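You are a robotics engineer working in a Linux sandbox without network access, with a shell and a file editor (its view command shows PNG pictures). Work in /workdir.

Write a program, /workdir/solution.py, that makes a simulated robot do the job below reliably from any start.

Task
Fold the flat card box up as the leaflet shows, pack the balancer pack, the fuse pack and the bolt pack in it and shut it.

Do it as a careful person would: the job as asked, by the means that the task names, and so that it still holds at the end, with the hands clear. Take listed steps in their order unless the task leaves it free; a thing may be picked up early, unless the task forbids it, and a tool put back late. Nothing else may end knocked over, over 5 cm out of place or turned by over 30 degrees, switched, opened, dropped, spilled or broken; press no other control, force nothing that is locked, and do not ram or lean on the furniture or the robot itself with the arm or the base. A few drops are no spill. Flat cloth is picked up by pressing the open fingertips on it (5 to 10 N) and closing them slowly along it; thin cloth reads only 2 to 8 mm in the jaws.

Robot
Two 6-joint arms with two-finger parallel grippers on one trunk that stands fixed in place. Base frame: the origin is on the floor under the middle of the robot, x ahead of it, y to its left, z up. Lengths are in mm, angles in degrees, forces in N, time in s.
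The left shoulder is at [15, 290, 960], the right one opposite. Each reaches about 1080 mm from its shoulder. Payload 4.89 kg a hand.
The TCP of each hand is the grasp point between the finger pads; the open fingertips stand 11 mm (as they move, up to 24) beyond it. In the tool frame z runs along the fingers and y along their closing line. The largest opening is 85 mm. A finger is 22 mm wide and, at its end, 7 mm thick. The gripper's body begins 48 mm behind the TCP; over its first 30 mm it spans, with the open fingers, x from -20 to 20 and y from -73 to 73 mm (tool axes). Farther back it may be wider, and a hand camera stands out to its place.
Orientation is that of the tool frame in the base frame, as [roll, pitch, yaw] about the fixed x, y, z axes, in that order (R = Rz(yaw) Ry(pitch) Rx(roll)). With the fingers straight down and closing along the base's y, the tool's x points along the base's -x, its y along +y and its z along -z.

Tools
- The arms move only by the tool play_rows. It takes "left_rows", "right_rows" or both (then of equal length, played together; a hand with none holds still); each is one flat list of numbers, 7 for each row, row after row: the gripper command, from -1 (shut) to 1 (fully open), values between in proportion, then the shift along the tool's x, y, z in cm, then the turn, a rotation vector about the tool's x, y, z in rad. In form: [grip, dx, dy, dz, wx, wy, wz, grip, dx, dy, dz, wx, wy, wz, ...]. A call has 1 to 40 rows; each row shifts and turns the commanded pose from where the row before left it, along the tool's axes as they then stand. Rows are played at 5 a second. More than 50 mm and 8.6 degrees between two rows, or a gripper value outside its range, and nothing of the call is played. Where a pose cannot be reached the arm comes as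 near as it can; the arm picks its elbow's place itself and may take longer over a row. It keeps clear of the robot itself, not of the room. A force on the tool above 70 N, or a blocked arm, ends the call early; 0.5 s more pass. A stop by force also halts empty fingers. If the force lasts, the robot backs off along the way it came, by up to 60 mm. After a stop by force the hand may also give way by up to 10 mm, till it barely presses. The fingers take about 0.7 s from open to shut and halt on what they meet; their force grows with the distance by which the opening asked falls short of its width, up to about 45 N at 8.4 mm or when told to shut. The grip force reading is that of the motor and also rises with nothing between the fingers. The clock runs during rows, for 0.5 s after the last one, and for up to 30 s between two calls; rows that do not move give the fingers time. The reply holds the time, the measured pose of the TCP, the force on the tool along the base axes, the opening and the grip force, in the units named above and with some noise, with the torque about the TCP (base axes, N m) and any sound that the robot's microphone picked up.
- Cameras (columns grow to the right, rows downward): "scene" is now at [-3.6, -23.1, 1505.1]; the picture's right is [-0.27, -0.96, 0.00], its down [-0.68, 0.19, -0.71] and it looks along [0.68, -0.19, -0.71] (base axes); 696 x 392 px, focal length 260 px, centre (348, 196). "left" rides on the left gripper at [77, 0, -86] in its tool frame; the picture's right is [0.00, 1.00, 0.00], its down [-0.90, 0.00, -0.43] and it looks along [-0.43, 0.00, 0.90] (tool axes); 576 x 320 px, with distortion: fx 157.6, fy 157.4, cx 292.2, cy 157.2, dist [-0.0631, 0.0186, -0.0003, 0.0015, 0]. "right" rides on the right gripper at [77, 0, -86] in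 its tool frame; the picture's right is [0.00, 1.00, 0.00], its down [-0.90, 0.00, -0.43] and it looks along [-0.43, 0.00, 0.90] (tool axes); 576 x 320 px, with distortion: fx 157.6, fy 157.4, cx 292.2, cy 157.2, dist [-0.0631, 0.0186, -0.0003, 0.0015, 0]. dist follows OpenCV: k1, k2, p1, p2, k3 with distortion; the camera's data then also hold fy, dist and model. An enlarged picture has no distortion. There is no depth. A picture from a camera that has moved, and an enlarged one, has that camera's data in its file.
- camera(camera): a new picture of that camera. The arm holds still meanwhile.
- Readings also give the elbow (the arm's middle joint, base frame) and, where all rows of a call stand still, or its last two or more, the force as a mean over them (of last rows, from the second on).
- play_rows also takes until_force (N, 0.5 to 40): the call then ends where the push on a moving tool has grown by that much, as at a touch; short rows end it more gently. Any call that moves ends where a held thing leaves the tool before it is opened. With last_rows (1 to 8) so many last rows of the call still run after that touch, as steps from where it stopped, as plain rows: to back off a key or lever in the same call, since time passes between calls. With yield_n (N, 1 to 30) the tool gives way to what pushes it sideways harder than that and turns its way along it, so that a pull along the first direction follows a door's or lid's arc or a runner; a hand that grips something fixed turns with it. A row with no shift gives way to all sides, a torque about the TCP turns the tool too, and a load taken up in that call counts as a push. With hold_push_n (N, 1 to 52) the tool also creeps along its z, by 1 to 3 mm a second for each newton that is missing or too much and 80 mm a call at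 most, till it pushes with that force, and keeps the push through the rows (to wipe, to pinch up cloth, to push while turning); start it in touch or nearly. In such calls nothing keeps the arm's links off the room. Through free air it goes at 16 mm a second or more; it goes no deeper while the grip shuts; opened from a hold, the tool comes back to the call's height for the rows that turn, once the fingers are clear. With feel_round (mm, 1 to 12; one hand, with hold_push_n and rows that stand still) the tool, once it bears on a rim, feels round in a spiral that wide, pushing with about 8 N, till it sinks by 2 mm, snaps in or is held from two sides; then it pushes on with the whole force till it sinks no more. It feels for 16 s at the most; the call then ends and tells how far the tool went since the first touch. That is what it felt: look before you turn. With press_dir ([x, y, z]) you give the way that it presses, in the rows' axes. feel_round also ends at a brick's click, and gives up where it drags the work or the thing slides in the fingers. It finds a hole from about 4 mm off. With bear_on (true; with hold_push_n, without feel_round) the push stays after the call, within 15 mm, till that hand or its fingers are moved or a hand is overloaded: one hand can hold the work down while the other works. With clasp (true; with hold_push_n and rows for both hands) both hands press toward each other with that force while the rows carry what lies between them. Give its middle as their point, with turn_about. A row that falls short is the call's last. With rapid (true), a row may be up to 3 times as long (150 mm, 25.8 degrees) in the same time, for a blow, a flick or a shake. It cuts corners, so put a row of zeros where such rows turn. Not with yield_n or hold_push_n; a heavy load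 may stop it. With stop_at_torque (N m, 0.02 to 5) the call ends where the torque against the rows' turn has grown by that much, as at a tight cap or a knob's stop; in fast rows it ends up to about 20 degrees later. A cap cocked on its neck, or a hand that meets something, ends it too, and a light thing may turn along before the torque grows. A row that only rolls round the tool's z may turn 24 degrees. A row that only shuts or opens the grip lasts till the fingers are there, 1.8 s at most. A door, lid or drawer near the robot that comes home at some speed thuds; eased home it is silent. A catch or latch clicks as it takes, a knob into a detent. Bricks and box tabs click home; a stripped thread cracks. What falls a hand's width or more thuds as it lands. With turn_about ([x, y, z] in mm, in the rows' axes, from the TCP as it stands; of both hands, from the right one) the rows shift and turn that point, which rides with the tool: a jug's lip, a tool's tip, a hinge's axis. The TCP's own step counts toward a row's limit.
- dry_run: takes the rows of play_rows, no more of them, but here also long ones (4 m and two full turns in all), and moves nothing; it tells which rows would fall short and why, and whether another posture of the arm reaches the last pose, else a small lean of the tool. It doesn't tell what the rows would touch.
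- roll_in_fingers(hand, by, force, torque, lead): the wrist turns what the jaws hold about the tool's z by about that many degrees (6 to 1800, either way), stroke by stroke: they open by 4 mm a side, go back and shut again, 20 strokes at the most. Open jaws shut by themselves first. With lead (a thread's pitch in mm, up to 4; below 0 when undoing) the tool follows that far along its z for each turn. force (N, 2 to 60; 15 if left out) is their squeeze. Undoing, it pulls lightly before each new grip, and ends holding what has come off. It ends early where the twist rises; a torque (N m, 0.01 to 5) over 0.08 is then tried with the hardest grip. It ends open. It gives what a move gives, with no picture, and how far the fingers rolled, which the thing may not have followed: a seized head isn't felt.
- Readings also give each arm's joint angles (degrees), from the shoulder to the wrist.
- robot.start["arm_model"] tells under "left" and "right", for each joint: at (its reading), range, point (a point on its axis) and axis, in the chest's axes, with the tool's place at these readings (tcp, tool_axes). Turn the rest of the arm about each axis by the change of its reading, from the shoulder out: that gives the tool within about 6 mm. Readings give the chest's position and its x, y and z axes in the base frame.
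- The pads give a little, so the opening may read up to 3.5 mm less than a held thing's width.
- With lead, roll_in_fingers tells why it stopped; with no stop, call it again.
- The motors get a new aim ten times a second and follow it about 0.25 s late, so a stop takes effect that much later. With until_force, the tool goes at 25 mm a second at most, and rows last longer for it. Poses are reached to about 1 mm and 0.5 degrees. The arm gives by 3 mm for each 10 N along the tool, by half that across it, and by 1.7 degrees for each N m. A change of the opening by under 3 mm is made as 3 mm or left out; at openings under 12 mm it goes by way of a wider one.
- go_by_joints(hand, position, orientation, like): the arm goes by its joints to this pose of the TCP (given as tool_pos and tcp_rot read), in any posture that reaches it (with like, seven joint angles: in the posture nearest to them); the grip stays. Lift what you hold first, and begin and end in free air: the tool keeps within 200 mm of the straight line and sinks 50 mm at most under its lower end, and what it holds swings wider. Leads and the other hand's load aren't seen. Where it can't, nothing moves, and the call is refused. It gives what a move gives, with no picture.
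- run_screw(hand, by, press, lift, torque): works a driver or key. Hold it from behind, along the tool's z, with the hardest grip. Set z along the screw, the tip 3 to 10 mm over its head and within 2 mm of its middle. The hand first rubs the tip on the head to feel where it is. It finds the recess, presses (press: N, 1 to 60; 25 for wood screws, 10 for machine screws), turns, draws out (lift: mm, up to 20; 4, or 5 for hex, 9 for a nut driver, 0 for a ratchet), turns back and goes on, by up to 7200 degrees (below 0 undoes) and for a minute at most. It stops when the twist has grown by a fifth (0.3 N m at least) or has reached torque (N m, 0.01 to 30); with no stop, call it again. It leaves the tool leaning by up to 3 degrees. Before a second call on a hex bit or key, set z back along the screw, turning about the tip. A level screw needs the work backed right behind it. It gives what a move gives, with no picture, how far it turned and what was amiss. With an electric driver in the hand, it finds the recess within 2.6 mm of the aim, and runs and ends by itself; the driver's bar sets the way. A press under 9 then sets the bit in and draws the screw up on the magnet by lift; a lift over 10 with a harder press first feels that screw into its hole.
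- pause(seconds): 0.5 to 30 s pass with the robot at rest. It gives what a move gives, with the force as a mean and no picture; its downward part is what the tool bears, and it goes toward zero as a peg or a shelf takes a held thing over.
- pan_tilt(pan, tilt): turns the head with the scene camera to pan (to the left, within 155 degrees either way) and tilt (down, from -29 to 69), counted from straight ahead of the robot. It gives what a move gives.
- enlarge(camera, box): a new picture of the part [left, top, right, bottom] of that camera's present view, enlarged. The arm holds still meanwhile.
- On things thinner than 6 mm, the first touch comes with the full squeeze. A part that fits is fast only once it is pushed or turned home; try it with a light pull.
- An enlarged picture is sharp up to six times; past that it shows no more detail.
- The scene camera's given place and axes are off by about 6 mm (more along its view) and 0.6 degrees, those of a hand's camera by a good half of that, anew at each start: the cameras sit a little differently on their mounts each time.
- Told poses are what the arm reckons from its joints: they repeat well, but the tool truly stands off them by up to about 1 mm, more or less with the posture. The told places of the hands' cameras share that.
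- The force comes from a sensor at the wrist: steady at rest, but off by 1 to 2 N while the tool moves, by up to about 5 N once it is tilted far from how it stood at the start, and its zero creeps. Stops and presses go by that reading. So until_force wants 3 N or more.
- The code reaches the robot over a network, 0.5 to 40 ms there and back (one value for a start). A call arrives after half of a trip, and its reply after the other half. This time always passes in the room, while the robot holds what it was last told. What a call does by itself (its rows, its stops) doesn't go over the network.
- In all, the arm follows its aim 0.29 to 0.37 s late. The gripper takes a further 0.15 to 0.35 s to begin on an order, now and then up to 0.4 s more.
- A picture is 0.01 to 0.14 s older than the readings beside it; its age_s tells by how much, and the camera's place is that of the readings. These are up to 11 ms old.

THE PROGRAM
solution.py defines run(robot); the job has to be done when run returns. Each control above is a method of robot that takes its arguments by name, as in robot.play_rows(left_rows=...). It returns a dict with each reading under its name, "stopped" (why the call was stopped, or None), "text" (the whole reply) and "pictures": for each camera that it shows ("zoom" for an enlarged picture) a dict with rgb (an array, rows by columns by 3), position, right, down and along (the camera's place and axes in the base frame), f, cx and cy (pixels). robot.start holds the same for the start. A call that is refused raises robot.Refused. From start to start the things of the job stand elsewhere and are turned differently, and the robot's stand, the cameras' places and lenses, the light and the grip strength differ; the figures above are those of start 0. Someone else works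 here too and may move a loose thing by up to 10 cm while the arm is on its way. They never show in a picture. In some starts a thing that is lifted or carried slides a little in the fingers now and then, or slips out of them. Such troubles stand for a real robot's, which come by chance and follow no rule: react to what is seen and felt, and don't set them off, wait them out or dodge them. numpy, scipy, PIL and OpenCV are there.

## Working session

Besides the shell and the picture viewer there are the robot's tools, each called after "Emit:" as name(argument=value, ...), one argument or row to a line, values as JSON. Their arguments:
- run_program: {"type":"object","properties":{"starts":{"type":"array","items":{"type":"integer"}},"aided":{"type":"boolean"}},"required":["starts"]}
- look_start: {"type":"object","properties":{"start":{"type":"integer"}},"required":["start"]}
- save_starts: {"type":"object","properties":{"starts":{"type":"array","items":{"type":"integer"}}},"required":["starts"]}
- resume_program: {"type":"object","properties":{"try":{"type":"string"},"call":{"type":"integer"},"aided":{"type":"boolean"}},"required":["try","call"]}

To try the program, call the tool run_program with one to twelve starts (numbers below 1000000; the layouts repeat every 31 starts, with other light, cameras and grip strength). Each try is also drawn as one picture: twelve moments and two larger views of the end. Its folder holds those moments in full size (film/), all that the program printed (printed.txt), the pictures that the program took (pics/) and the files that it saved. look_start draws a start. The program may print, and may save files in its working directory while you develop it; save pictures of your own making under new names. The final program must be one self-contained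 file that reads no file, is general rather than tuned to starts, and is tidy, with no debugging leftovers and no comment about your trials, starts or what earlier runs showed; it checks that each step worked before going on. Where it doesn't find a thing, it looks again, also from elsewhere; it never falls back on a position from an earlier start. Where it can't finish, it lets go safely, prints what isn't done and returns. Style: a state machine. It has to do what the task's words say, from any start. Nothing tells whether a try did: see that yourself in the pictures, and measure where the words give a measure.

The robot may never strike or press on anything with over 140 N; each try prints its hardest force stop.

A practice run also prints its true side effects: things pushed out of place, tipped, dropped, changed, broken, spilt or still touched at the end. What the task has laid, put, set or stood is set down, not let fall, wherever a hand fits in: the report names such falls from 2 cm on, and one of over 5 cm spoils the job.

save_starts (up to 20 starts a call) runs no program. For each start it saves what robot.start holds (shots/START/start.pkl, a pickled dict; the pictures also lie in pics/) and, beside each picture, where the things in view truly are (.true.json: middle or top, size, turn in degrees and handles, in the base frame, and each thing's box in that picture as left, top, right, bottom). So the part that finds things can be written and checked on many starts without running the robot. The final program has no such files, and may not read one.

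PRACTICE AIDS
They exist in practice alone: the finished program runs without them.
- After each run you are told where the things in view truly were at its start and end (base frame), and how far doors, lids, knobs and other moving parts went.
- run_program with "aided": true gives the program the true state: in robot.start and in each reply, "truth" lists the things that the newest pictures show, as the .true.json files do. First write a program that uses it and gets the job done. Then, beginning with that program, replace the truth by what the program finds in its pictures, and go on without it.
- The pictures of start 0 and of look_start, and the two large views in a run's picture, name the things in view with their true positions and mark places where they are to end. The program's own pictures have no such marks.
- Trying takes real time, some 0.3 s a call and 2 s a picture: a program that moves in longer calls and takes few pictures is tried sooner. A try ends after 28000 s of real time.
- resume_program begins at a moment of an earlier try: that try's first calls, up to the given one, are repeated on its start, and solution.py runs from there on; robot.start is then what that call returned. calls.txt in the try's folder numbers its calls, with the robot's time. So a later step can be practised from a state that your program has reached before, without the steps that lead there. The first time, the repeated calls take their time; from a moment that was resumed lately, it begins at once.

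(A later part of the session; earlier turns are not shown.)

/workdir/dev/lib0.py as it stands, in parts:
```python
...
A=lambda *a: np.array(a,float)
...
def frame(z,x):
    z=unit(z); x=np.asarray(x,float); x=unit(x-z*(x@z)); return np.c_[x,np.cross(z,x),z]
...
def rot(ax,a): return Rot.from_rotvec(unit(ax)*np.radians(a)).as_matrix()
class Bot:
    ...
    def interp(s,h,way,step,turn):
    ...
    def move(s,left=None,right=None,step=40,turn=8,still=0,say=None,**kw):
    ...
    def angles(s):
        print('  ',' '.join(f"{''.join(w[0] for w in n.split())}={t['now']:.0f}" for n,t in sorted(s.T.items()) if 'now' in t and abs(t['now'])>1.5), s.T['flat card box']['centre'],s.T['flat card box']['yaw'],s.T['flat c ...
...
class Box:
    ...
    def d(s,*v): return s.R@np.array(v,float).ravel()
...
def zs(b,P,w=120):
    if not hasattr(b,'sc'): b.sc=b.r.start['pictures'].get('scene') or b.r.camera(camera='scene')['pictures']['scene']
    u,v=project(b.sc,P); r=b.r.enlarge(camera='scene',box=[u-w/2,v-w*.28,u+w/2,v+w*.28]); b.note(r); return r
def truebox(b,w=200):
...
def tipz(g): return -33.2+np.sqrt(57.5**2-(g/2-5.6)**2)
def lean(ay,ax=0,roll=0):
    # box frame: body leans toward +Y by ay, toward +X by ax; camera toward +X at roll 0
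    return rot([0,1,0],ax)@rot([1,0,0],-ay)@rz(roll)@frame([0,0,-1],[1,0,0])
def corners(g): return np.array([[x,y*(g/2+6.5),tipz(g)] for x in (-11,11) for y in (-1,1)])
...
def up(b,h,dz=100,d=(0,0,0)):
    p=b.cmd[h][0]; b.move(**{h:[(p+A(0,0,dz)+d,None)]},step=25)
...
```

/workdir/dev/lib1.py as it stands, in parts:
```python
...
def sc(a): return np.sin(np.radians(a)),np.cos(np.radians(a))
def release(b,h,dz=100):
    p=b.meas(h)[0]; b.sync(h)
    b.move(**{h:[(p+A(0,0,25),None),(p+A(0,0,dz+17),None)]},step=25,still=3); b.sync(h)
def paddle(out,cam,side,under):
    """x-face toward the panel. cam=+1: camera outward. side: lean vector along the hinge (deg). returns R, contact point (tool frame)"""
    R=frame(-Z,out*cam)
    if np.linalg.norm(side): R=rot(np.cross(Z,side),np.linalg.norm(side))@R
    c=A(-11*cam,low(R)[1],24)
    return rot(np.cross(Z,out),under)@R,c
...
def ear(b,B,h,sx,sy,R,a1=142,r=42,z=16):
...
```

Emit:
resume_program(
  try="023_start9",
  call=120,
  aided=true,
)

```text
start 9: the program ran to its end; ended at 293 s after 42 calls; force stops 0; side effects: spares box lid is still touched; picture: runs/024_start9/film.png
truly, at the start (base frame, mm): flat card box middle [741.0, -273.0, 741.0], turned -177.0 degrees; balancer pack middle [1004.0, 16.0, 749.0], turned 147.0 degrees; flat card box inside top [741.0, -275.0, 743.0], turned -177.0 degrees; fuse pack middle [975.0, -87.0, 748.0], turned -7.0 degrees; bolt pack middle [786.0, 66.0, 748.0], turned -43.0 degrees; flat card box right lid wing middle [646.0, -481.0, 741.0], turned to 0.0 degrees (shut 90.0, open 0.0); flat card box right back ear middle [628.0, -380.0, 741.0], turned to 0.0 degrees (shut 90.0, open 0.0); flat card box lid middle [753.0, -471.0, 741.0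], turned to -0.0 degrees (shut 90.0, open 0.0); flat card box back wall middle [747.0, -375.0, 741.0], turned to -0.0 degrees (shut 90.0, open 0.0); flat card box lid flap middle [759.0, -563.0, 741.0], turned to 0.0 degrees (shut 90.0, open 0.0); flat card box right side middle [622.0, -280.0, 741.0], turned to -0.0 degrees (shut 90.0, open 0.0); flat card box left lid wing middle [861.0, -468.0, 741.0], turned to 0.0 degrees (shut 90.0, open 0.0); flat card box left back ear middle [866.0, -366.0, 741.0], turned to 0.0 degrees (shut 90.0, open 0.0); flat card box left side middle [860.0, -266.0, 741.0], turned to -0.0 degrees (shut 90.0, open 0.0); flat card box right front ear middle [616.0, -181.0, 741.0], turned to -0.0 degrees (shut 90.0, open 0.0); flat card box front wall middle [735.0, -172.0, 741.0], turned to -0.0 degrees (shut 90.0, open 0.0)
truly, at the end (base frame, mm): flat card box middle [694.0, -109.0, 742.0], turned -179.0 degrees; balancer pack middle [1004.0, 16.0, 749.0], turned 147.0 degrees; flat card box inside top [694.0, -110.0, 743.0], turned -179.0 degrees; fuse pack middle [975.0, -87.0, 748.0], turned -7.0 degrees; bolt pack middle [786.0, 66.0, 748.0], turned -43.0 degrees; flat card box lid middle [698.0, -307.0, 741.0], turned to 0.1 degrees (shut 90.0, open 0.0); flat card box back wall middle [696.0, -210.0, 742.0], turned to -0.2 degrees (shut 90.0, open 0.0); flat card box lid flap middle [699.0, -371.0, 764.0], turned to 101.4 degrees (shut 90.0, open 0.0); flat card box right lid wing middle [611.0, -312.0, 762.0], turned to 92.1 degrees (shut 90.0, open 0.0); flat card box left lid wing middle [785.0, -309.0, 762.0], turned to 90.4 degrees (shut 90.0, open 0.0); flat card box right back ear middle [632.0, -186.0, 770.0], turned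 to 79.1 degrees (shut 90.0, open 0.0); flat card box left back ear middle [758.0, -181.0, 770.0], turned to 84.3 degrees (shut 90.0, open 0.0); flat card box right side middle [602.0, -110.0, 769.0], turned to 89.1 degrees (shut 90.0, open 0.0); flat card box left side middle [786.0, -107.0, 769.0], turned to 89.0 degrees (shut 90.0, open 0.0); flat card box inner wall middle [693.0, -42.0, 770.0], turned to 95.1 degrees (shut 90.0, open 0.0); flat card box wall top middle [693.0, -38.0, 797.0], turned to 84.1 degrees (shut 90.0, open 0.0)
truly, parts that move: flat card box right lid wing turns from 90 (shut) to 0 (open) degrees: 0 at the start, 0 to 158.8 on the way, 92.1 at the end; flat card box right back ear turns from 90 (shut) to 0 (open) degrees: 0 at the start, 0 to 79.2 on the way, 79.1 at the end; flat card box lid turns from 90 (shut) to 0 (open) degrees: -0 at the start, -0 to 0.1 on the way, 0.1 at the end; flat card box back wall turns from 90 (shut) to 0 (open) degrees: -0 at the start, -0.2 to -0 on the way, -0.2 at the end; flat card box lid flap turns from 90 (shut) to 0 (open) degrees: 0 at the start, 0 to 172 on the way, 101.4 at the end; flat card box right side turns from 90 (shut) to 0 (open) degrees: -0 at the start, -0 to 89.1 on the way, 89.1 at the end; flat card box left lid wing turns from 90 (shut) to 0 (open) degrees: 0 at the start, 0 to 155.5 on the way, 90.4 at the end; flat card box left back ear turns from 90 (shut) to 0 (open) degrees: 0 at the start, 0 to 84.4 on the way, 84.3 at the end
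   fw=90 iw=94 lbe=84 ls=89 rbe=79 rfe=90 rs=89 wt=86 [698.0, -218.0, 742.0] 180.0 0
   fw=90 iw=95 lbe=84 ls=89 rbe=79 rfe=90 rs=89 wt=84 [698.0, -108.0, 742.0] 180.0 0
bear left t 221.6 p [ 695.7 -270.1  763.6] err [-0.7 -0.6 -1.8] F [-7.2  1.4 26.5] w 0.0
fold right t 230.6 p [ 617.  -342.1  771.7] err [ 0.2 -0.5  4. ] F [-2.2 -0.7  8.2] w 0.0
   fw=90 iw=95 lbe=84 ls=89 rbe=79 rfe=90 rlw=157 rs=89 wt=84 [698.0, -108.0, 742.0] 180.0 0
   fw=90 iw=95 lbe=84 ls=89 rbe=79 rfe=90 rlw=92 rs=89 wt=84 [698.0, -108.0, 742.0] 180.0 0
edge right t 246.8 p [ 840.4 -331.8  764.8] err [ 6.1 -1.   2.4] F [21.3 -1.8 -0.1] w 0.0
pry right t 249.7 p [ 818.6 -331.4  802.9] err [ 3.3 -0.8  4.7] F [ 9.6 -2.5  6.9] w 0.0
fold right t 257.2 p [ 762.7 -342.6  780.1] err [0.  0.4 1.7] F [1.4 0.3 2.7] w 0.0
   fw=90 iw=95 lbe=84 llw=155 ls=89 rbe=79 rfe=90 rlw=92 rs=89 wt=84 [699.0, -109.0, 742.0] 179.0 0
   fw=90 iw=95 lbe=84 llw=90 ls=89 rbe=79 rfe=90 rlw=92 rs=89 wt=84 [699.0, -109.0, 742.0] 179.0 0
   fw=90 iw=95 lbe=84 llw=90 ls=89 rbe=79 rfe=90 rlw=92 rs=89 wt=84 [699.0, -109.0, 742.0] 179.0 0
edge right t 273.2 p [ 694.1 -426.7  764. ] err [-0.2 -5.1  0.5] F [ -2.2 -17.    1.8] w 0.0
pry right t 276.7 p [ 694.4 -396.5  807.6] err [-0.3 -2.4  5.3] F [-5.3 -8.  11.2] w 0.0
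   fw=90 iw=95 lbe=84 llw=90 ls=89 lf=33 rbe=79 rfe=90 rlw=92 rs=89 wt=84 [699.0, -109.0, 742.0] 179.0 0
flap right t 285.9 p [ 695.4 -366.4  765.1] err [ 0.3 -2.8 10.2] F [-5.3 -8.2 28. ] w 0.0
   fw=90 iw=95 lbe=84 llw=90 ls=89 lf=172 rbe=79 rfe=90 rlw=92 rs=89 wt=84 [694.0, -109.0, 742.0] -179.0 0
   fw=90 iw=95 lbe=84 llw=90 ls=89 lf=101 rbe=79 rfe=90 rlw=92 rs=89 wt=84 [694.0, -109.0, 742.0] -179.0 0
```

```bash
cd /workdir && tail -1 runs/024_start9/calls.txt; cat > dev/e14.py <<'EOF'
def run(robot):
    b=Bot(robot); b.T['flat card box']={'centre':(697,-200,741)}
    B=truebox(b)
    def look(): zs(b,B.p(0,80,70),170); b.angles()
    release(b,'left',90)
    R=B.R@lean(0,40); tip=B.p(40,-71.3,30)
    b.move(left=[(tip-R[:,2]*110,R,35),(tip-R[:,2]*24,R,35)],step=25,still=2)
    b.move(left=[(None,None,0)],still=5,say='grip')
    h='right'
    def at(y,z,l):
        R,c=paddle(Y,-1,Y*0,l); return (B.p(A(0,y,z)-R@c),B.R@R,0)
    b.move(right=[at(285,80,0),at(285,1,0)],step=20,still=2)
    b.move(right=[at(262.5,1,0)],step=4,still=2,say='edge')
    def arc(a):
        l=np.interp(a,[20,60],[0,40]); lap=np.interp(a,[20,50],[0,22]); s,c=sc(a); S,C=sc(max(a+9,0) if a+9+l>90 else 90-l)
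        return at(74.2+188*c-lap*C,1+188*s-lap*S,l)
    for a0,a1 in ((0,20),(20,40),(40,70),(70,110)):
        b.move(right=[arc(a) for a in np.linspace(a0,a1,10)],step=20,still=1,say='raise'); look()
    def lid(e,r=115,a=90):
        s,c=sc(e); S,C=sc(a); R,_=paddle(Y,-1,Y*0,40); n=A(0,s,c); cs=corners(0)@R.T
        p=A(0,74.2+55*C-r*c,1.5+55*S+r*s)+n*1.5
        q=p-R[:,2]*24; q=q-n*((q+cs-p)@n).min()
        return (B.p(q),B.R@R,0)
    for a0,a1 in ((62,45),(45,30)):
        b.move(right=[lid(a) for a in np.linspace(a0,a1,6)],step=20,still=1,say='close'); look()
    p,R=b.cmd['left']
    b.move(left=[(p,R,30)],right=[lid(30)],still=4)
    b.move(left=[(p-R[:,2]*120,R,30)],right=[lid(30)],step=20); look()
    B=truebox(b)
    for a0,a1 in ((30,18),(18,8),(8,0),(0,-3)):
        b.move(right=[lid(a) for a in np.linspace(a0,a1,6)],step=20,still=1,say='close'); look()
    b.move(right=[lid(-3)],still=25)
    up(b,'right',100); look()
EOF
cat dev/lib0.py dev/lib1.py dev/e14.py > solution.py
```

```text
162 293.5 s enlarge
```

Emit:
resume_program(
  try="024_start9",
  call=162,
  aided=true,
)

```text
start 9: the program ran to its end; ended at 346 s after 34 calls; force stops 0; side effects: none; picture: runs/025_start9/film.png
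truly, at the start (base frame, mm): flat card box middle [741.0, -273.0, 741.0], turned -177.0 degrees; balancer pack middle [1004.0, 16.0, 749.0], turned 147.0 degrees; flat card box inside top [741.0, -275.0, 743.0], turned -177.0 degrees; fuse pack middle [975.0, -87.0, 748.0], turned -7.0 degrees; bolt pack middle [786.0, 66.0, 748.0], turned -43.0 degrees; flat card box right lid wing middle [646.0, -481.0, 741.0], turned to 0.0 degrees (shut 90.0, open 0.0); flat card box right back ear middle [628.0, -380.0, 741.0], turned to 0.0 degrees (shut 90.0, open 0.0); flat card box lid middle [753.0, -471.0, 741.0], turned to -0.0 degrees (shut 90.0, open 0.0); flat card box back wall middle [747.0, -375.0, 741.0], turned to -0.0 degrees (shut 90.0, open 0.0); flat card box lid flap middle [759.0, -563.0, 741.0], turned to 0.0 degrees (shut 90.0, open 0.0); flat card box right side middle [622.0, -280.0, 741.0], turned to -0.0 degrees (shut 90.0, open 0.0); flat card box left lid wing middle [861.0, -468.0, 741.0], turned to 0.0 degrees (shut 90.0, open 0.0); flat card box left back ear middle [866.0, -366.0, 741.0], turned to 0.0 degrees (shut 90.0, open 0.0); flat card box left side middle [860.0, -266.0, 741.0], turned to -0.0 degrees (shut 90.0, open 0.0); flat card box right front ear middle [616.0, -181.0, 741.0], turned to -0.0 degrees (shut 90.0, open 0.0); flat card box front wall middle [735.0, -172.0, 741.0], turned to -0.0 degrees (shut 90.0, open 0.0)
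truly, at the end (base frame, mm): flat card box middle [694.0, -108.0, 742.0], turned -179.0 degrees; balancer pack middle [1004.0, 16.0, 749.0], turned 147.0 degrees; flat card box inside top [694.0, -110.0, 743.0], turned -179.0 degrees; fuse pack middle [975.0, -87.0, 748.0], turned -7.0 degrees; bolt pack middle [786.0, 66.0, 748.0], turned -43.0 degrees; flat card box wall top middle [692.0, -37.0, 797.0], turned to 81.8 degrees (shut 90.0, open 0.0); flat card box right front ear middle [630.0, -39.0, 769.0], turned to 89.6 degrees (shut 90.0, open 0.0); flat card box right side middle [602.0, -110.0, 769.0], turned to 89.1 degrees (shut 90.0, open 0.0); flat card box inner wall middle [692.0, -41.0, 770.0], turned to 97.4 degrees (shut 90.0, open 0.0); flat card box front wall middle [692.0, -34.0, 769.0], turned to 89.5 degrees (shut 90.0, open 0.0); flat card box left side middle [786.0, -106.0, 769.0], turned to 89.0 degrees (shut 90.0, open 0.0); flat card box left back ear middle [758.0, -180.0, 769.0], turned to 84.2 degrees (shut 90.0, open 0.0); flat card box right back ear middle [632.0, -186.0, 769.0], turned to 79.1 degrees (shut 90.0, open 0.0); flat card box back wall middle [696.0, -210.0, 742.0], turned to -0.0 degrees (shut 90.0, open 0.0); flat card box left lid wing middle [785.0, -288.0, 796.0], turned to 90.4 degrees (shut 90.0, open 0.0); flat card box right lid wing middle [611.0, -291.0, 796.0], turned to 92.1 degrees (shut 90.0, open 0.0)
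truly, parts that move: flat card box right lid wing turns from 90 (shut) to 0 (open) degrees: 0 at the start, 0 to 158.8 on the way, 92.1 at the end; flat card box right back ear turns from 90 (shut) to 0 (open) degrees: 0 at the start, 0 to 79.2 on the way, 79.1 at the end; flat card box lid turns from 90 (shut) to 0 (open) degrees: -0 at the start, -0 to 74 on the way, 30 at the end; flat card box back wall turns from 90 (shut) to 0 (open) degrees: -0 at the start, -0.2 to -0 on the way, -0 at the end; flat card box lid flap turns from 90 (shut) to 0 (open) degrees: 0 at the start, 0 to 172 on the way, 101.4 at the end; flat card box right side turns from 90 (shut) to 0 (open) degrees: -0 at the start, -0 to 89.1 on the way, 89.1 at the end; flat card box left lid wing turns from 90 (shut) to 0 (open) degrees: 0 at the start, 0 to 155.5 on the way, 90.4 at the end; flat card box left back ear turns from 90 (shut) to 0 (open) degrees: 0 at the start, 0 to 84.4 on the way, 84.2 at the end
-38.9 789.7] err [-0.3 -0.1  1.3] F [ 0.6 -1.2  1. ] w 9.6
edge right t 310.0 p [ 699.6 -384.7  765.5] err [ 0.1 -2.3  0.5] F [ 1.3 -7.1 -0.1] w 0.0
raise right t 312.9 p [ 699.1 -372.6  829.9] err [-0.2 -1.8  0.6] F [ 0.6 -4.8  0.5] w 0.0
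   fw=90 iw=97 lbe=84 llw=90 ls=89 l=12 lf=101 rbe=79 rfe=90 rlw=92 rs=89 wt=83 [694.0, -106.0, 741.0] -179.0 0
raise right t 315.9 p [ 699.  -341.4  868.2] err [ 0.3 -0.7  1.3] F [ 1.1 -4.8  1.9] w 0.0
   fw=90 iw=97 lbe=84 llw=90 ls=89 l=50 lf=101 rbe=79 rfe=90 rlw=92 rs=89 wt=83 [694.0, -106.0, 742.0] -178.0 0
raise right t 318.8 p [ 696.6 -267.6  907.3] err [-0.6 -0.5 -0.1] F [ 1.2 -2.8 -0.1] w 0.0
   fw=90 iw=97 lbe=84 llw=90 ls=89 l=74 lf=101 rbe=79 rfe=90 rlw=92 rs=89 wt=83 [694.0, -108.0, 742.0] -179.0 0
raise right t 321.8 p [ 695.  -153.6  909.8] err [ 0.1 -0.2  0.1] F [ 1.  -2.3  0.1] w 0.0
   fw=90 iw=97 lbe=84 llw=90 ls=89 l=30 lf=101 rbe=79 rfe=90 rlw=92 rs=89 wt=83 [694.0, -108.0, 742.0] -179.0 0
close right t 323.9 p [ 694.  -119.4  897.8] err [-0.2 -0.3 -0.2] F [ 1.1 -2.1 -0.4] w 0.0
   fw=90 iw=97 lbe=84 llw=90 ls=89 l=30 lf=101 rbe=79 rfe=90 rlw=92 rs=89 wt=83 [694.0, -108.0, 742.0] -179.0 0
close right t 326.1 p [ 694.1 -100.7  874.9] err [ 0.3  0.1 -0.5] F [ 1.2 -1.9 -0.1] w 0.0
   fw=90 iw=97 lbe=84 llw=90 ls=89 l=30 lf=101 rbe=79 rfe=90 rlw=92 rs=89 wt=83 [694.0, -108.0, 742.0] -179.0 0
   fw=90 iw=97 lbe=84 llw=90 ls=89 l=30 lf=101 rbe=79 rfe=90 rlw=92 rs=89 wt=82 [694.0, -108.0, 742.0] -179.0 0
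   fw=90 iw=97 lbe=84 llw=90 ls=89 l=30 lf=101 rbe=79 rfe=90 rlw=92 rs=89 wt=82 [694.0, -108.0, 742.0] -179.0 0
close right t 332.5 p [693.8 -89.8 856.2] err [0.1 0.2 0.4] F [ 1.5 -2.4 -0.2] w 0.0
   fw=90 iw=97 lbe=84 llw=90 ls=89 l=30 lf=101 rbe=79 rfe=90 rlw=92 rs=89 wt=82 [694.0, -108.0, 742.0] -179.0 0
close right t 334.7 p [693.6 -85.1 838. ] err [ 0.  -0.3 -0.2] F [ 1.3 -2.1  0.4] w 0.0
   fw=90 iw=97 lbe=84 llw=90 ls=89 l=30 lf=101 rbe=79 rfe=90 rlw=92 rs=89 wt=82 [694.0, -108.0, 742.0] -179.0 0
close right t 336.8 p [692.9 -82.9 823.4] err [-0.7 -0.3 -0.1] F [ 1.7 -1.7  0. ] w 0.0
   fw=90 iw=97 lbe=84 llw=90 ls=89 l=30 lf=101 rbe=79 rfe=90 rlw=92 rs=89 wt=82 [694.0, -108.0, 742.0] -179.0 0
close right t 339.0 p [693.2 -83.  817.7] err [-0.4 -0.7 -0.2] F [ 1.7 -1.7  0.4] w 0.0
   fw=90 iw=97 lbe=84 llw=90 ls=89 l=30 lf=101 rbe=79 rfe=90 rlw=92 rs=89 wt=82 [694.0, -108.0, 742.0] -179.0 0
   fw=90 iw=97 lbe=84 llw=90 ls=89 l=30 lf=101 rbe=79 rfe=90 rlw=92 rs=89 wt=82 [694.0, -108.0, 742.0] -179.0 0
```

```bash
cd /workdir && sed -n '172,182p' runs/025_start9/calls.txt; cat > dev/e14.py <<'EOF'
def run(robot):
    b=Bot(robot); b.T['flat card box']={'centre':(697,-200,741)}
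    B=truebox(b); b.g['left']=0
    def look(): zs(b,B.p(0,80,70),170); b.angles()
    def lid(a,l,r=110,gap=0,ln=50):
        s,c=sc(a+l); S,C=sc(a); R,_=paddle(Y,-1,Y*0,ln); n=A(0,s,-c); cs=corners(0)@R.T
        p=A(0,74.2+55*C+r*c,1.5+55*S+r*s)+n*(1.5+gap)
        q=p-R[:,2]*24; q=q-n*((q+cs-p)@n).min()
        return (B.p(q),B.R@R,0)
    b.move(right=[(B.p(0,300,170),None),lid(0,17,160,ln=55),lid(0,17,ln=55)],step=25)
    b.move(right=[lid(0,l) for l in np.linspace(17,52,8)],step=20,still=1,say='raise'); look()
    for a0,a1 in ((0,30),(30,60),(60,88)):
        b.move(right=[lid(a,50) for a in np.linspace(a0,a1,8)],step=20,still=1,say='raise'); look()
    b.move(right=[lid(88,l) for l in np.linspace(50,62,4)],step=20,still=1,say='close'); look()
    p,R=b.cmd['left']
    b.move(left=[(p,R,30)],right=[lid(88,62)],still=4)
    b.move(left=[(p-R[:,2]*120,R,30)],right=[lid(88,62)],step=20); look()
    B=truebox(b)
    for a0,a1 in ((62,72),(72,82),(82,90),(90,93)):
        b.move(right=[lid(89,a) for a in np.linspace(a0,a1,6)],step=20,still=1,say='close'); look()
    b.move(right=[lid(89,93)],still=25)
    up(b,'right',100); look()
EOF
cat dev/lib0.py dev/lib1.py dev/e14.py > solution.py
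```

```text
172 315.9 s play_rows
173 315.9 s enlarge
174 318.8 s play_rows
175 318.8 s enlarge
176 321.8 s play_rows
177 321.8 s enlarge
178 323.9 s play_rows
179 323.9 s enlarge
180 326.1 s play_rows
181 326.1 s enlarge
182 328.2 s play_rows
```

Emit:
resume_program(
  try="025_start9",
  call=177,
  aided=true,
)

```text
start 9: the program ran to its end; ended at 358 s after 28 calls; force stops 0; side effects: none; picture: runs/026_start9/film.png
truly, at the start (base frame, mm): flat card box middle [741.0, -273.0, 741.0], turned -177.0 degrees; balancer pack middle [1004.0, 16.0, 749.0], turned 147.0 degrees; flat card box inside top [741.0, -275.0, 743.0], turned -177.0 degrees; fuse pack middle [975.0, -87.0, 748.0], turned -7.0 degrees; bolt pack middle [786.0, 66.0, 748.0], turned -43.0 degrees; flat card box right lid wing middle [646.0, -481.0, 741.0], turned to 0.0 degrees (shut 90.0, open 0.0); flat card box right back ear middle [628.0, -380.0, 741.0], turned to 0.0 degrees (shut 90.0, open 0.0); flat card box lid middle [753.0, -471.0, 741.0], turned to -0.0 degrees (shut 90.0, open 0.0); flat card box back wall middle [747.0, -375.0, 741.0], turned to -0.0 degrees (shut 90.0, open 0.0); flat card box lid flap middle [759.0, -563.0, 741.0], turned to 0.0 degrees (shut 90.0, open 0.0); flat card box right side middle [622.0, -280.0, 741.0], turned to -0.0 degrees (shut 90.0, open 0.0); flat card box left lid wing middle [861.0, -468.0, 741.0], turned to 0.0 degrees (shut 90.0, open 0.0); flat card box left back ear middle [866.0, -366.0, 741.0], turned to 0.0 degrees (shut 90.0, open 0.0); flat card box left side middle [860.0, -266.0, 741.0], turned to -0.0 degrees (shut 90.0, open 0.0); flat card box right front ear middle [616.0, -181.0,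 741.0], turned to -0.0 degrees (shut 90.0, open 0.0); flat card box front wall middle [735.0, -172.0, 741.0], turned to -0.0 degrees (shut 90.0, open 0.0)
truly, at the end (base frame, mm): flat card box middle [694.0, -108.0, 741.0], turned -179.0 degrees; balancer pack middle [1004.0, 16.0, 749.0], turned 147.0 degrees; fuse pack middle [975.0, -87.0, 748.0], turned -7.0 degrees; bolt pack middle [786.0, 66.0, 748.0], turned -43.0 degrees; flat card box wall top middle [692.0, -37.0, 797.0], turned to 81.7 degrees (shut 90.0, open 0.0); flat card box right side middle [602.0, -110.0, 769.0], turned to 89.1 degrees (shut 90.0, open 0.0); flat card box inner wall middle [692.0, -41.0, 770.0], turned to 97.5 degrees (shut 90.0, open 0.0); flat card box front wall middle [692.0, -34.0, 769.0], turned to 89.5 degrees (shut 90.0, open 0.0); flat card box left side middle [786.0, -106.0, 769.0], turned to 89.0 degrees (shut 90.0, open 0.0); flat card box left back ear middle [758.0, -180.0, 769.0], turned to 84.9 degrees (shut 90.0, open 0.0); flat card box right back ear middle [633.0, -185.0, 769.0], turned to 81.0 degrees (shut 90.0, open 0.0); flat card box back wall middle [696.0, -210.0, 744.0], turned to 5.5 degrees (shut 90.0, open 0.0); flat card box right lid wing middle [611.0, -272.0, 814.0], turned to 92.1 degrees (shut 90.0, open 0.0); flat card box left lid wing middle [784.0, -268.0, 815.0], turned to 90.5 degrees (shut 90.0, open 0.0); flat card box lid flap middle [699.0, -310.0, 861.0], turned to 100.9 degrees (shut 90.0, open 0.0); flat card box lid middle [698.0, -283.0, 798.0], turned to 42.5 degrees (shut 90.0, open 0.0)
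truly, parts that move: flat card box right lid wing turns from 90 (shut) to 0 (open) degrees: 0 at the start, 0 to 96.2 on the way, 92.1 at the end; flat card box right back ear turns from 90 (shut) to 0 (open) degrees: 0 at the start, 0 to 127.8 on the way, 81 at the end; flat card box lid turns from 90 (shut) to 0 (open) degrees: -0 at the start, -0 to 89.6 on the way, 42.5 at the end; flat card box back wall turns from 90 (shut) to 0 (open) degrees: -0 at the start, -0.2 to 21.9 on the way, 5.5 at the end; flat card box lid flap turns from 90 (shut) to 0 (open) degrees: 0 at the start, 0 to 101.4 on the way, 100.9 at the end; flat card box right side turns from 90 (shut) to 0 (open) degrees: -0 at the start, -0 to 89.1 on the way, 89.1 at the end; flat card box left lid wing turns from 90 (shut) to 0 (open) degrees: 0 at the start, 0 to 95.2 on the way, 90.5 at the end; flat card box left back ear turns from 90 (shut) to 0 (open) degrees: 0 at the start, 0 to 85 on the way, 84.9 at the end
   fw=90 iw=97 lbe=84 ls=89 l=30 rbe=79 rfe=90 rlw=92 rs=89 wt=83 [694.0, -108.0, 742.0] -179.0 0
raise right t 328.7 p [ 698.3 -333.3  835.9] err [ 0.4 -0.4 -0.2] F [ 2.  -2.4 -0.6] w 0.0
   bw=4 fw=90 iw=97 lbe=84 llw=90 ls=89 l=46 lf=101 rbe=79 rfe=90 rlw=92 rs=89 wt=83 [694.0, -108.0, 742.0] -179.0 0
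raise right t 331.2 p [ 697.2 -276.8  890.4] err [ 0.2  0.3 -0.6] F [ 1.7 -3.3 -0.5] w 0.0
   bw=11 fw=90 iw=97 lbe=84 llw=90 ls=89 l=72 lf=101 rbe=79 rfe=90 rlw=92 rs=89 wt=83 [694.0, -108.0, 742.0] -179.0 1
raise right t 333.8 p [ 696.4 -195.9  911.8] err [ 0.9 -0.5  2.1] F [ 3.1 -6.1  3. ] w 0.0
   bw=22 fw=90 iw=97 lbe=84 llw=95 ls=89 l=90 lf=101 rbe=128 rfe=90 rlw=96 rs=89 wt=83 [694.0, -106.0, 742.0] -178.0 0
raise right t 336.4 p [ 694.6 -122.7  887.7] err [ 0.3  0.1 -0.1] F [ 1.6 -2.7 -0.4] w 0.0
   bw=5 fw=90 iw=97 lbe=85 llw=90 ls=89 l=43 lf=101 rbe=81 rfe=90 rlw=96 rs=89 wt=83 [694.0, -108.0, 742.0] -179.0 0
close right t 338.1 p [ 694.5 -109.4  871.7] err [0.5 0.5 0.2] F [ 2.1 -2.2 -0.3] w 0.0
   bw=5 fw=90 iw=97 lbe=85 llw=90 ls=89 l=43 lf=101 rbe=81 rfe=90 rlw=96 rs=89 wt=83 [694.0, -108.0, 742.0] -179.0 0
   bw=6 fw=90 iw=98 lbe=85 llw=90 ls=89 l=42 lf=101 rbe=81 rfe=90 rlw=92 rs=89 wt=82 [694.0, -108.0, 741.0] -179.0 0
   bw=6 fw=90 iw=98 lbe=85 llw=90 ls=89 l=42 lf=101 rbe=81 rfe=90 rlw=92 rs=89 wt=82 [694.0, -108.0, 741.0] -179.0 0
close right t 344.3 p [694.1 -99.8 854.2] err [ 0.2  0.1 -0.3] F [ 2.  -2.2 -0.5] w 0.0
   bw=6 fw=90 iw=98 lbe=85 llw=90 ls=89 l=42 lf=101 rbe=81 rfe=90 rlw=92 rs=89 wt=82 [694.0, -108.0, 741.0] -179.0 0
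close right t 346.5 p [694.2 -94.2 837.8] err [0.4 0.1 0. ] F [ 1.8 -2.2  0. ] w 0.0
   bw=6 fw=90 iw=98 lbe=85 llw=90 ls=89 l=42 lf=101 rbe=81 rfe=90 rlw=92 rs=89 wt=82 [694.0, -108.0, 741.0] -179.0 0
close right t 348.6 p [693.9 -91.9 823.8] err [ 0.2 -0.2  0.1] F [ 1.6 -2.3 -0.1] w 0.0
   bw=6 fw=90 iw=98 lbe=85 llw=90 ls=89 l=42 lf=101 rbe=81 rfe=90 rlw=92 rs=89 wt=82 [694.0, -108.0, 741.0] -179.0 0
close right t 350.8 p [694.3 -91.  818.3] err [0.6 0.3 0. ] F [ 1.8 -1.9 -0.1] w 0.0
   bw=6 fw=90 iw=98 lbe=85 llw=90 ls=89 l=42 lf=101 rbe=81 rfe=90 rlw=92 rs=89 wt=82 [694.0, -108.0, 741.0] -179.0 0
   bw=6 fw=90 iw=98 lbe=85 llw=90 ls=89 l=42 lf=101 rbe=81 rfe=90 rlw=92 rs=89 wt=82 [694.0, -108.0, 741.0] -179.0 0
```

```bash
cd /workdir && cat > dev/e14.py <<'EOF'
def run(robot):
    b=Bot(robot); b.T['flat card box']={'centre':(697,-200,741)}
    B=truebox(b); b.g['left']=0
    def look():
        zs(b,B.p(0,80,70),170); print('    a,l,f,w,w,e,e',[b.T[k]['now'] for k in ('back wall','lid','lid flap','right lid wing','left lid wing','right back ear','left back ear') if k in b.T],b.T['flat card box']['centre'],b.T['flat card box']['tilt'])
    def lid(a,l,r=32,gap=0,ln=52):
        s,c=sc(a+l); S,C=sc(a); R,_=paddle(Y,-1,Y*0,ln); n=A(0,s,-c); cs=corners(0)@R.T
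        p=A(0,74.2+55*C+r*c,1.5+55*S+r*s)+n*(1.5+gap)
        q=p-R[:,2]*24; q=q-n*((q+cs-p)@n).min()
        return (B.p(q),B.R@R,0)
    b.move(right=[(B.p(0,300,170),None),lid(0,17,160),lid(0,17,110),lid(0,40,90),lid(0,42,32)],step=15,say='in'); look()
    for a0,a1 in ((0,30),(30,60),(60,88)):
        b.move(right=[lid(a,45) for a in np.linspace(a0,a1,8)],step=20,still=1,say='raise'); look()
    b.move(right=[lid(88,l,r) for l,r in np.linspace((45,32),(62,45),4)],step=20,still=1,say='close'); look()
    p,R=b.cmd['left']
    b.move(left=[(p,R,30)],right=[(None,None)],still=4)
    b.move(left=[(p-R[:,2]*120,R,30)],right=[(None,None)],step=20); look()
    for a0,a1 in ((62,72),(72,82),(82,90),(90,100)):
        b.move(right=[lid(89,a,45) for a in np.linspace(a0,a1,6)],step=20,still=1,say='close'); look()
    b.move(right=[(None,None)],still=25)
    up(b,'right',100); look()
EOF
cat dev/lib0.py dev/lib1.py dev/e14.py > solution.py
```

```text
(no output)
```

Emit:
resume_program(
  try="025_start9",
  call=177,
  aided=true,
)

```text
start 9: the program ran to its end; ended at 359 s after 26 calls; force stops 0; side effects: spares box lid is still touched; picture: runs/027_start9/film.png
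truly, at the start (base frame, mm): flat card box middle [741.0, -273.0, 741.0], turned -177.0 degrees; balancer pack middle [1004.0, 16.0, 749.0], turned 147.0 degrees; flat card box inside top [741.0, -275.0, 743.0], turned -177.0 degrees; fuse pack middle [975.0, -87.0, 748.0], turned -7.0 degrees; bolt pack middle [786.0, 66.0, 748.0], turned -43.0 degrees; flat card box right lid wing middle [646.0, -481.0, 741.0], turned to 0.0 degrees (shut 90.0, open 0.0); flat card box right back ear middle [628.0, -380.0, 741.0], turned to 0.0 degrees (shut 90.0, open 0.0); flat card box lid middle [753.0, -471.0, 741.0], turned to -0.0 degrees (shut 90.0, open 0.0); flat card box back wall middle [747.0, -375.0, 741.0], turned to -0.0 degrees (shut 90.0, open 0.0); flat card box lid flap middle [759.0, -563.0, 741.0], turned to 0.0 degrees (shut 90.0, open 0.0); flat card box right side middle [622.0, -280.0, 741.0], turned to -0.0 degrees (shut 90.0, open 0.0); flat card box left lid wing middle [861.0, -468.0, 741.0], turned to 0.0 degrees (shut 90.0, open 0.0); flat card box left back ear middle [866.0, -366.0, 741.0], turned to 0.0 degrees (shut 90.0, open 0.0); flat card box left side middle [860.0, -266.0, 741.0], turned to -0.0 degrees (shut 90.0, open 0.0); flat card box right front ear middle [616.0, -181.0, 741.0], turned to -0.0 degrees (shut 90.0, open 0.0); flat card box front wall middle [735.0, -172.0, 741.0], turned to -0.0 degrees (shut 90.0, open 0.0)
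truly, at the end (base frame, mm): flat card box middle [693.0, -69.0, 741.0], turned -179.0 degrees; balancer pack middle [1004.0, 16.0, 749.0], turned 147.0 degrees; fuse pack middle [975.0, -87.0, 748.0], turned -7.0 degrees; bolt pack middle [786.0, 66.0, 748.0], turned -43.0 degrees; flat card box lid flap middle [694.0, -109.0, 898.0], turned to 101.1 degrees (shut 90.0, open 0.0); flat card box lid middle [695.0, -154.0, 847.0], turned to 63.6 degrees (shut 90.0, open 0.0); flat card box right lid wing middle [608.0, -135.0, 842.0], turned to 92.1 degrees (shut 90.0, open 0.0); flat card box left lid wing middle [781.0, -132.0, 842.0], turned to 90.5 degrees (shut 90.0, open 0.0); flat card box right side middle [601.0, -71.0, 769.0], turned to 88.6 degrees (shut 90.0, open 0.0); flat card box right front ear middle [629.0, 0.0, 770.0], turned to 89.9 degrees (shut 90.0, open 0.0); flat card box back wall middle [695.0, -162.0, 762.0], turned to 48.5 degrees (shut 90.0, open 0.0); flat card box right back ear middle [631.0, -135.0, 770.0], turned to 103.5 degrees (shut 90.0, open 0.0); flat card box left back ear middle [758.0, -132.0, 770.0], turned to 103.5 degrees (shut 90.0, open 0.0); flat card box wall top middle [692.0, 2.0, 797.0], turned to 80.2 degrees (shut 90.0, open 0.0); flat card box inner wall middle [692.0, -2.0, 771.0], turned to 98.9 degrees (shut 90.0, open 0.0); flat card box front wall middle [692.0, 5.0, 769.0], turned to 89.6 degrees (shut 90.0, open 0.0)
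truly, parts that move: flat card box right lid wing turns from 90 (shut) to 0 (open) degrees: 0 at the start, 0 to 123.5 on the way, 92.1 at the end; flat card box right back ear turns from 90 (shut) to 0 (open) degrees: 0 at the start, 0 to 172 on the way, 103.5 at the end; flat card box lid turns from 90 (shut) to 0 (open) degrees: -0 at the start, -0 to 97.3 on the way, 63.6 at the end; flat card box back wall turns from 90 (shut) to 0 (open) degrees: -0 at the start, -0 to 78.7 on the way, 48.5 at the end; flat card box lid flap turns from 90 (shut) to 0 (open) degrees: 0 at the start, 0 to 117.3 on the way, 101.1 at the end; flat card box right side turns from 90 (shut) to 0 (open) degrees: -0 at the start, -0 to 89.1 on the way, 88.6 at the end; flat card box left lid wing turns from 90 (shut) to 0 (open) degrees: 0 at the start, 0 to 119.9 on the way, 90.5 at the end; flat card box left back ear turns from 90 (shut) to 0 (open) degrees: 0 at the start, 0 to 172 on the way, 103.5 at the end
   fw=90 iw=97 lbe=84 llw=90 ls=89 l=30 rbe=79 rfe=90 rlw=92 rs=89 wt=83 [694.0, -108.0, 742.0] -179.0 0
in right t 329.8 p [ 697.7 -288.2  769.5] err [0.6 0.  1.1] F [ 2.  -2.7 -0.1] w 0.0
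    a,l,f,w,w,e,e [0.9, 42.0, 101.2, 92.1, 90.4, 79.1, 84.2] [694.0, -108.0, 742.0] 0
raise right t 332.4 p [ 697.2 -266.8  812.8] err [0.4 0.2 0.8] F [ 1.9 -4.4 -0.9] w 0.0
    a,l,f,w,w,e,e [16.9, 65.2, 101.2, 92.1, 90.4, 79.1, 84.2] [694.0, -108.0, 743.0] 1
raise right t 334.9 p [ 697.5 -228.2  838.6] err [ 1.4 -2.3  2.3] F [ 3.8 -8.7  0.5] w 0.0
    a,l,f,w,w,e,e [31.9, 80.3, 101.2, 91.5, 90.4, 103.8, 84.2] [694.0, -106.0, 742.0] 1
raise right t 337.5 p [ 696.1 -184.2  838.9] err [ 0.8 -1.2  2.6] F [ 3.  -6.1  2.7] w 0.0
    a,l,f,w,w,e,e [62.0, 83.1, 101.8, 112.4, 108.7, 156.4, 84.2] [694.0, -107.0, 742.0] 0
close right t 339.2 p [ 695.6 -168.6  843.5] err [ 0.6 -1.7  4.9] F [ 0.7 -7.9  8.8] w 0.0
    a,l,f,w,w,e,e [78.5, 68.1, 117.3, 117.1, 108.2, 155.1, 84.2] [695.0, -107.0, 742.0] 0
    a,l,f,w,w,e,e [76.2, 74.2, 101.5, 114.3, 106.7, 158.8, 164.7] [694.0, -104.0, 741.0] 0
close right t 345.4 p [ 695.4 -162.4  835.7] err [ 0.5 -0.4  2.7] F [ 3.2 -2.6  3.2] w 0.0
    a,l,f,w,w,e,e [76.8, 81.5, 101.4, 106.5, 103.2, 167.5, 169.6] [695.0, -103.0, 741.0] 0
close right t 347.6 p [ 695.5 -160.2  830.1] err [ 0.6 -1.2  2.9] F [ 0.6 -3.9  5.5] w 0.0
    a,l,f,w,w,e,e [77.3, 88.8, 101.3, 101.8, 101.9, 172.0, 172.0] [695.0, -103.0, 741.0] 0
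close right t 349.7 p [ 695.5 -158.2  827. ] err [ 0.6 -1.   4.9] F [ 1.9 -4.4  9.4] w 0.0
    a,l,f,w,w,e,e [77.9, 92.6, 101.2, 106.3, 106.2, 172.0, 172.0] [695.0, -103.0, 741.0] 0
close right t 351.9 p [ 695.5 -157.2  823.7] err [ 0.7 -1.3  8.5] F [-0.8 -4.  18.7] w 0.0
    a,l,f,w,w,e,e [78.7, 95.9, 101.2, 114.8, 114.7, 172.0, 172.0] [695.0, -103.0, 741.0] 0
    a,l,f,w,w,e,e [48.5, 63.6, 101.1, 92.1, 90.5, 103.5, 103.5] [693.0, -69.0, 741.0] 0
```

```bash
cd /workdir
cat > dev/lib2.py <<'EOF'
PAN={'front':('floor',(0,-74.1),(0,-1),55,(-94,94)),'top':('front',(0,-129.1),(0,-1),7,(-90,90)),'inner':('top',(0,-136.1),(0,-1),54,(-87,87)),
     'back':('floor',(0,74.2),(0,1),55,(-92,92)),'lid':('back',(0,129.2),(0,1),137.9,(-88.5,88.5)),'flap':('lid',(0,267.1),(0,1),46,(-76,76))}
for s,n in ((1,'near'),(-1,'far')):
    PAN[n+' side']=('floor',(91.4*s,0),(s,0),55,(-70.7,70.7))
    PAN[n+' wing']=('lid',(87*s,205),(s,0),46.5,(-45,45))
    for t,m in ((1,' back ear'),(-1,' front ear')): PAN[n+m]=(n+' side',(120*s,70.7*t),(0,t),60,(-25,25))
def place(name,ang):
    if name=='floor': return np.eye(3),np.zeros(3)
    par,h,o,L,w=PAN[name]; R,t=place(par,ang); h=A(*h,1.5); Q=rot(np.cross(A(*o,0),Z),ang.get(name,0))
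    return R@Q,t+R@(h-Q@h)
def panel(name,ang):
    par,h,o,L,w=PAN[name]; R,t=place(name,ang); o=A(*o,0)
    return t+R@A(*h,1.5),R@np.c_[o,np.abs(np.cross(Z,o)),-Z],L,w
def fingers(g=0):
    t=tipz(g); k=g/2; P=[]
    for line in ([(11,k+6.5,t),(11,k+6.5,t-36)],[(11,k,t),(11,k,t-36)],[(7,k+12.5,t-7),(7,k+30,t-44),(6,62,-65)],[(19.5,k+8,t-44),(19.5,20,-90)]):
        for a,c in zip(line,line[1:]): P+=list(np.linspace(a,c,37))
    return np.concatenate([np.array(P)*(x,y,1) for x in (1,-1) for y in (1,-1)])
FING=fingers()
def touch(B,name,ang,u,v,R,gap=0):
    o,F,L,w=panel(name,ang)
    p=o+F@A(u,v,0)-R[:,2]*24
    q=(p+FING@R.T-o)@F
    on=(q[:,0]<L)&(q[:,1]>w[0])&(q[:,1]<w[1])
    if not on.any(): on=FING[:,2]>23
    return (B.p(p+F[:,2]*(1.5+gap-q[on,2].min())),B.R@R,0)
EOF
sed -n '163,169p' runs/025_start9/calls.txt; cat > dev/e15.py <<'EOF'
def run(robot):
    b=Bot(robot); b.T['flat card box']={'centre':(697,-200,741)}; b.g['left']=0
    b.move(left=[(b.cmd['left'][0]+A(-27,0,0),None)],step=10,still=2)
    B=truebox(b)
    def look():
        zs(b,B.p(0,80,70),170); print('    a,l,f,w,w,e,e',[b.T[k]['now'] for k in ('back wall','lid','lid flap','right lid wing','left lid wing','right back ear','left back ear') if k in b.T],b.T['flat card box']['centre'],b.T['flat card box']['tilt'])
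    R=frame([-.78,-.35,-.5],[1,0,0])
    def lid(a,l,r,x=76,gap=0): return touch(B,'lid',dict(back=a,lid=l),r,x,R,gap)
    p=lid(0,0,70,gap=6)[0]
    b.move(right=[(p+B.d(35,30,110),B.R@R,0),(p+B.d(30,0,0),None),(p,None)],step=20,still=1,say='in'); look()
    for a0,a1 in ((0,30),(30,60),(60,88)):
        b.move(right=[lid(a,min(a/3,8),70-a/3) for a in np.linspace(a0,a1,8)],step=20,still=1,say='raise'); look()
    for a0,a1 in ((8,35),(35,62)):
        b.move(right=[lid(88,l,42,np.interp(l,[8,35],[76,0])) for l in np.linspace(a0,a1,8)],step=20,still=1,say='close'); look()
    p,Q=b.cmd['left']
    b.move(left=[(p,Q,30)],right=[(None,None)],still=4)
    b.move(left=[(p-Q[:,2]*120,Q,30)],right=[(None,None)],step=20); look()
    for a0,a1 in ((62,72),(72,82),(82,90),(90,100)):
        b.move(right=[lid(89,a,42,0) for a in np.linspace(a0,a1,6)],step=20,still=1,say='close'); look()
    b.move(right=[(None,None)],still=25)
    up(b,'right',100); look()
EOF
cat dev/lib0.py dev/lib1.py dev/lib2.py dev/e15.py > solution.py
```

```text
163 293.5 s camera
164 293.6 s enlarge
165 295.9 s play_rows
166 300.0 s play_rows
167 302.3 s play_rows
168 307.7 s play_rows
169 310.0 s play_rows
```

Emit:
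resume_program(
  try="025_start9",
  call=167,
  aided=true,
)

```text
start 9: the program ran to its end; ended at 342 s after 29 calls; force stops 0; side effects: spares box on the floor; picture: runs/028_start9/film.png
truly, at the start (base frame, mm): flat card box middle [741.0, -273.0, 741.0], turned -177.0 degrees; balancer pack middle [1004.0, 16.0, 749.0], turned 147.0 degrees; flat card box inside top [741.0, -275.0, 743.0], turned -177.0 degrees; fuse pack middle [975.0, -87.0, 748.0], turned -7.0 degrees; bolt pack middle [786.0, 66.0, 748.0], turned -43.0 degrees; flat card box right lid wing middle [646.0, -481.0, 741.0], turned to 0.0 degrees (shut 90.0, open 0.0); flat card box right back ear middle [628.0, -380.0, 741.0], turned to 0.0 degrees (shut 90.0, open 0.0); flat card box lid middle [753.0, -471.0, 741.0], turned to -0.0 degrees (shut 90.0, open 0.0); flat card box back wall middle [747.0, -375.0, 741.0], turned to -0.0 degrees (shut 90.0, open 0.0); flat card box lid flap middle [759.0, -563.0, 741.0], turned to 0.0 degrees (shut 90.0, open 0.0); flat card box right side middle [622.0, -280.0, 741.0], turned to -0.0 degrees (shut 90.0, open 0.0); flat card box left lid wing middle [861.0, -468.0, 741.0], turned to 0.0 degrees (shut 90.0, open 0.0); flat card box left back ear middle [866.0, -366.0, 741.0], turned to 0.0 degrees (shut 90.0, open 0.0); flat card box left side middle [860.0, -266.0, 741.0], turned to -0.0 degrees (shut 90.0, open 0.0); flat card box right front ear middle [616.0, -181.0, 741.0], turned to -0.0 degrees (shut 90.0, open 0.0); flat card box front wall middle [735.0, -172.0, 741.0], turned to -0.0 degrees (shut 90.0, open 0.0)
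truly, at the end (base frame, mm): flat card box middle [610.0, 155.0, 87.0], turned 106.0 degrees; balancer pack middle [1004.0, 16.0, 749.0], turned 147.0 degrees; flat card box inside top [608.0, 154.0, 87.0], turned 106.0 degrees; fuse pack middle [975.0, -87.0, 748.0], turned -7.0 degrees; bolt pack middle [786.0, 66.0, 748.0], turned -43.0 degrees; folded red t-shirt middle [840.0, 253.0, 771.0], turned -89.0 degrees; folded red t-shirt middle [844.0, 246.0, 750.0], turned -91.0 degrees
truly, parts that move: flat card box right lid wing turns from 90 (shut) to 0 (open) degrees: 0 at the start, 0 to 128.7 on the way, 92.6 at the end; flat card box right back ear turns from 90 (shut) to 0 (open) degrees: 0 at the start, 0 to 147.6 on the way, 88.4 at the end; flat card box lid turns from 90 (shut) to 0 (open) degrees: -0 at the start, -0 to 120.5 on the way, 69.1 at the end; flat card box back wall turns from 90 (shut) to 0 (open) degrees: -0 at the start, -0.2 to 56.8 on the way, 23.3 at the end; flat card box lid flap turns from 90 (shut) to 0 (open) degrees: 0 at the start, 0 to 101.4 on the way, 100.6 at the end; flat card box right side turns from 90 (shut) to 0 (open) degrees: -0 at the start, -0 to 89.1 on the way, 88.7 at the end; flat card box left lid wing turns from 90 (shut) to 0 (open) degrees: 0 at the start, 0 to 91.2 on the way, 91 at the end; flat card box left back ear turns from 90 (shut) to 0 (open) degrees: 0 at the start, 0 to 126.5 on the way, 95.9 at the end
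   fw=90 iw=97 llw=90 ls=89 lf=101 rbe=79 rfe=90 rlw=92 rs=89 wt=84 [667.0, -109.0, 742.0] -179.0 0
in right t 309.3 p [ 574.8 -318.   720.9] err [-1.5  0.6  0.4] F [-0.9  0.   0. ] w 0.0
    a,l,f,w,w,e,e [0.1, 0.0, 101.4, 92.1, 90.4, 79.1, 84.2] [667.0, -108.0, 742.0] 0
raise right t 311.8 p [ 573.8 -304.1  798.8] err [-2.2 -0.4  0.3] F [-0.8 -1.8 -1.9] w 0.0
    a,l,f,w,w,e,e [19.7, 13.9, 101.4, 92.1, 90.4, 79.5, 84.2] [667.0, -109.0, 744.0] 2
raise right t 314.4 p [ 573.  -254.3  842. ] err [-2.   0.1  0.3] F [-1.9 -2.6 -1.8] w 0.0
    a,l,f,w,w,e,e [24.7, 60.9, 101.4, 92.1, 90.4, 81.3, 84.2] [668.0, -108.0, 745.0] 2
raise right t 316.9 p [ 571.4 -205.2  852.4] err [-2.6 -1.9  2.1] F [-3.2 -8.7  4.4] w 0.0
    a,l,f,w,w,e,e [43.9, 73.5, 101.4, 92.3, 90.4, 126.0, 126.5] [669.0, -104.0, 742.0] 0
close right t 319.5 p [ 644.2 -183.5  853.5] err [-5.4 -2.4  3.2] F [-12.2 -10.9   6.2] w 0.0
    a,l,f,w,w,e,e [54.0, 72.2, 101.4, 102.3, 90.4, 141.7, 126.5] [700.0, -68.0, 741.0] 0
close right t 322.0 p [ 643.4 -165.7  840.8] err [-5.8 -2.7  1.9] F [-15.3 -12.3   3.9] w 0.0
    a,l,f,w,w,e,e [56.8, 86.9, 101.4, 128.7, 90.4, 137.5, 126.5] [703.0, -62.0, 742.0] 0
    a,l,f,w,w,e,e [11.4, 119.6, 101.1, 121.4, 90.4, 140.4, 126.5] [633.0, -10.0, 827.0] 29
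close right t 327.8 p [ 645.1 -159.5  833.6] err [-4.  -2.4  0.3] F [ -8.8 -10.8  -1.5] w 0.0
    a,l,f,w,w,e,e [12.6, 120.5, 101.1, 121.1, 90.4, 142.9, 126.5] [632.0, -6.0, 825.0] 30
close right t 330.0 p [ 646.  -154.7  826.5] err [-3.  -1.3 -0.7] F [-6.8 -8.3 -1.5] w 0.0
    a,l,f,w,w,e,e [14.6, 120.1, 101.1, 117.9, 90.4, 147.6, 126.5] [631.0, -3.0, 816.0] 31
   TXT ['stopped in row 7 (left hand): the held thing left the tool; the commanded pose is now the measured one']
close right t 331.7 p [ 647.  -151.   822.4] err [0. 0. 0.] F [-0.7 -0.4  0.2] w 0.0
    a,l,f,w,w,e,e [23.3, 69.1, 100.6, 92.6, 91.0, 88.4, 95.9] [581.0, 20.0, 724.0] 25
   TXT ['heard: thud', 'heard: thud']
close right t 333.9 p [ 648.8 -150.1  813.7] err [-0.1 -0.5 -0.4] F [-0.5  0.3  0.3] w 0.0
    a,l,f,w,w,e,e [23.3, 69.1, 100.6, 92.6, 91.0, 88.4, 95.9] [610.0, 155.0, 87.0] 55
    a,l,f,w,w,e,e [23.3, 69.1, 100.6, 92.6, 91.0, 88.4, 95.9] [610.0, 155.0, 87.0] 55
```

```bash
cd /workdir
python3 - <<'EOF'
s=open('/workdir/dev/e15.py').read()
s=s.replace("    B=truebox(b)\n","    B=truebox(b)\n    b.move(right=[(B.p(0,200,150),B.R@lean(0))])\n    ear(b,B,'right',-1,1,lean(0),164); ear(b,B,'right',1,1,lean(0),164)\n    b.move(right=[(B.p(100,200,150),B.R@lean(0))]); B=truebox(b)\n")
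open('/workdir/dev/e15.py','w').write(s)
EOF
cat dev/lib0.py dev/lib1.py dev/lib2.py dev/e15.py > solution.py
```

```text
(no output)
```

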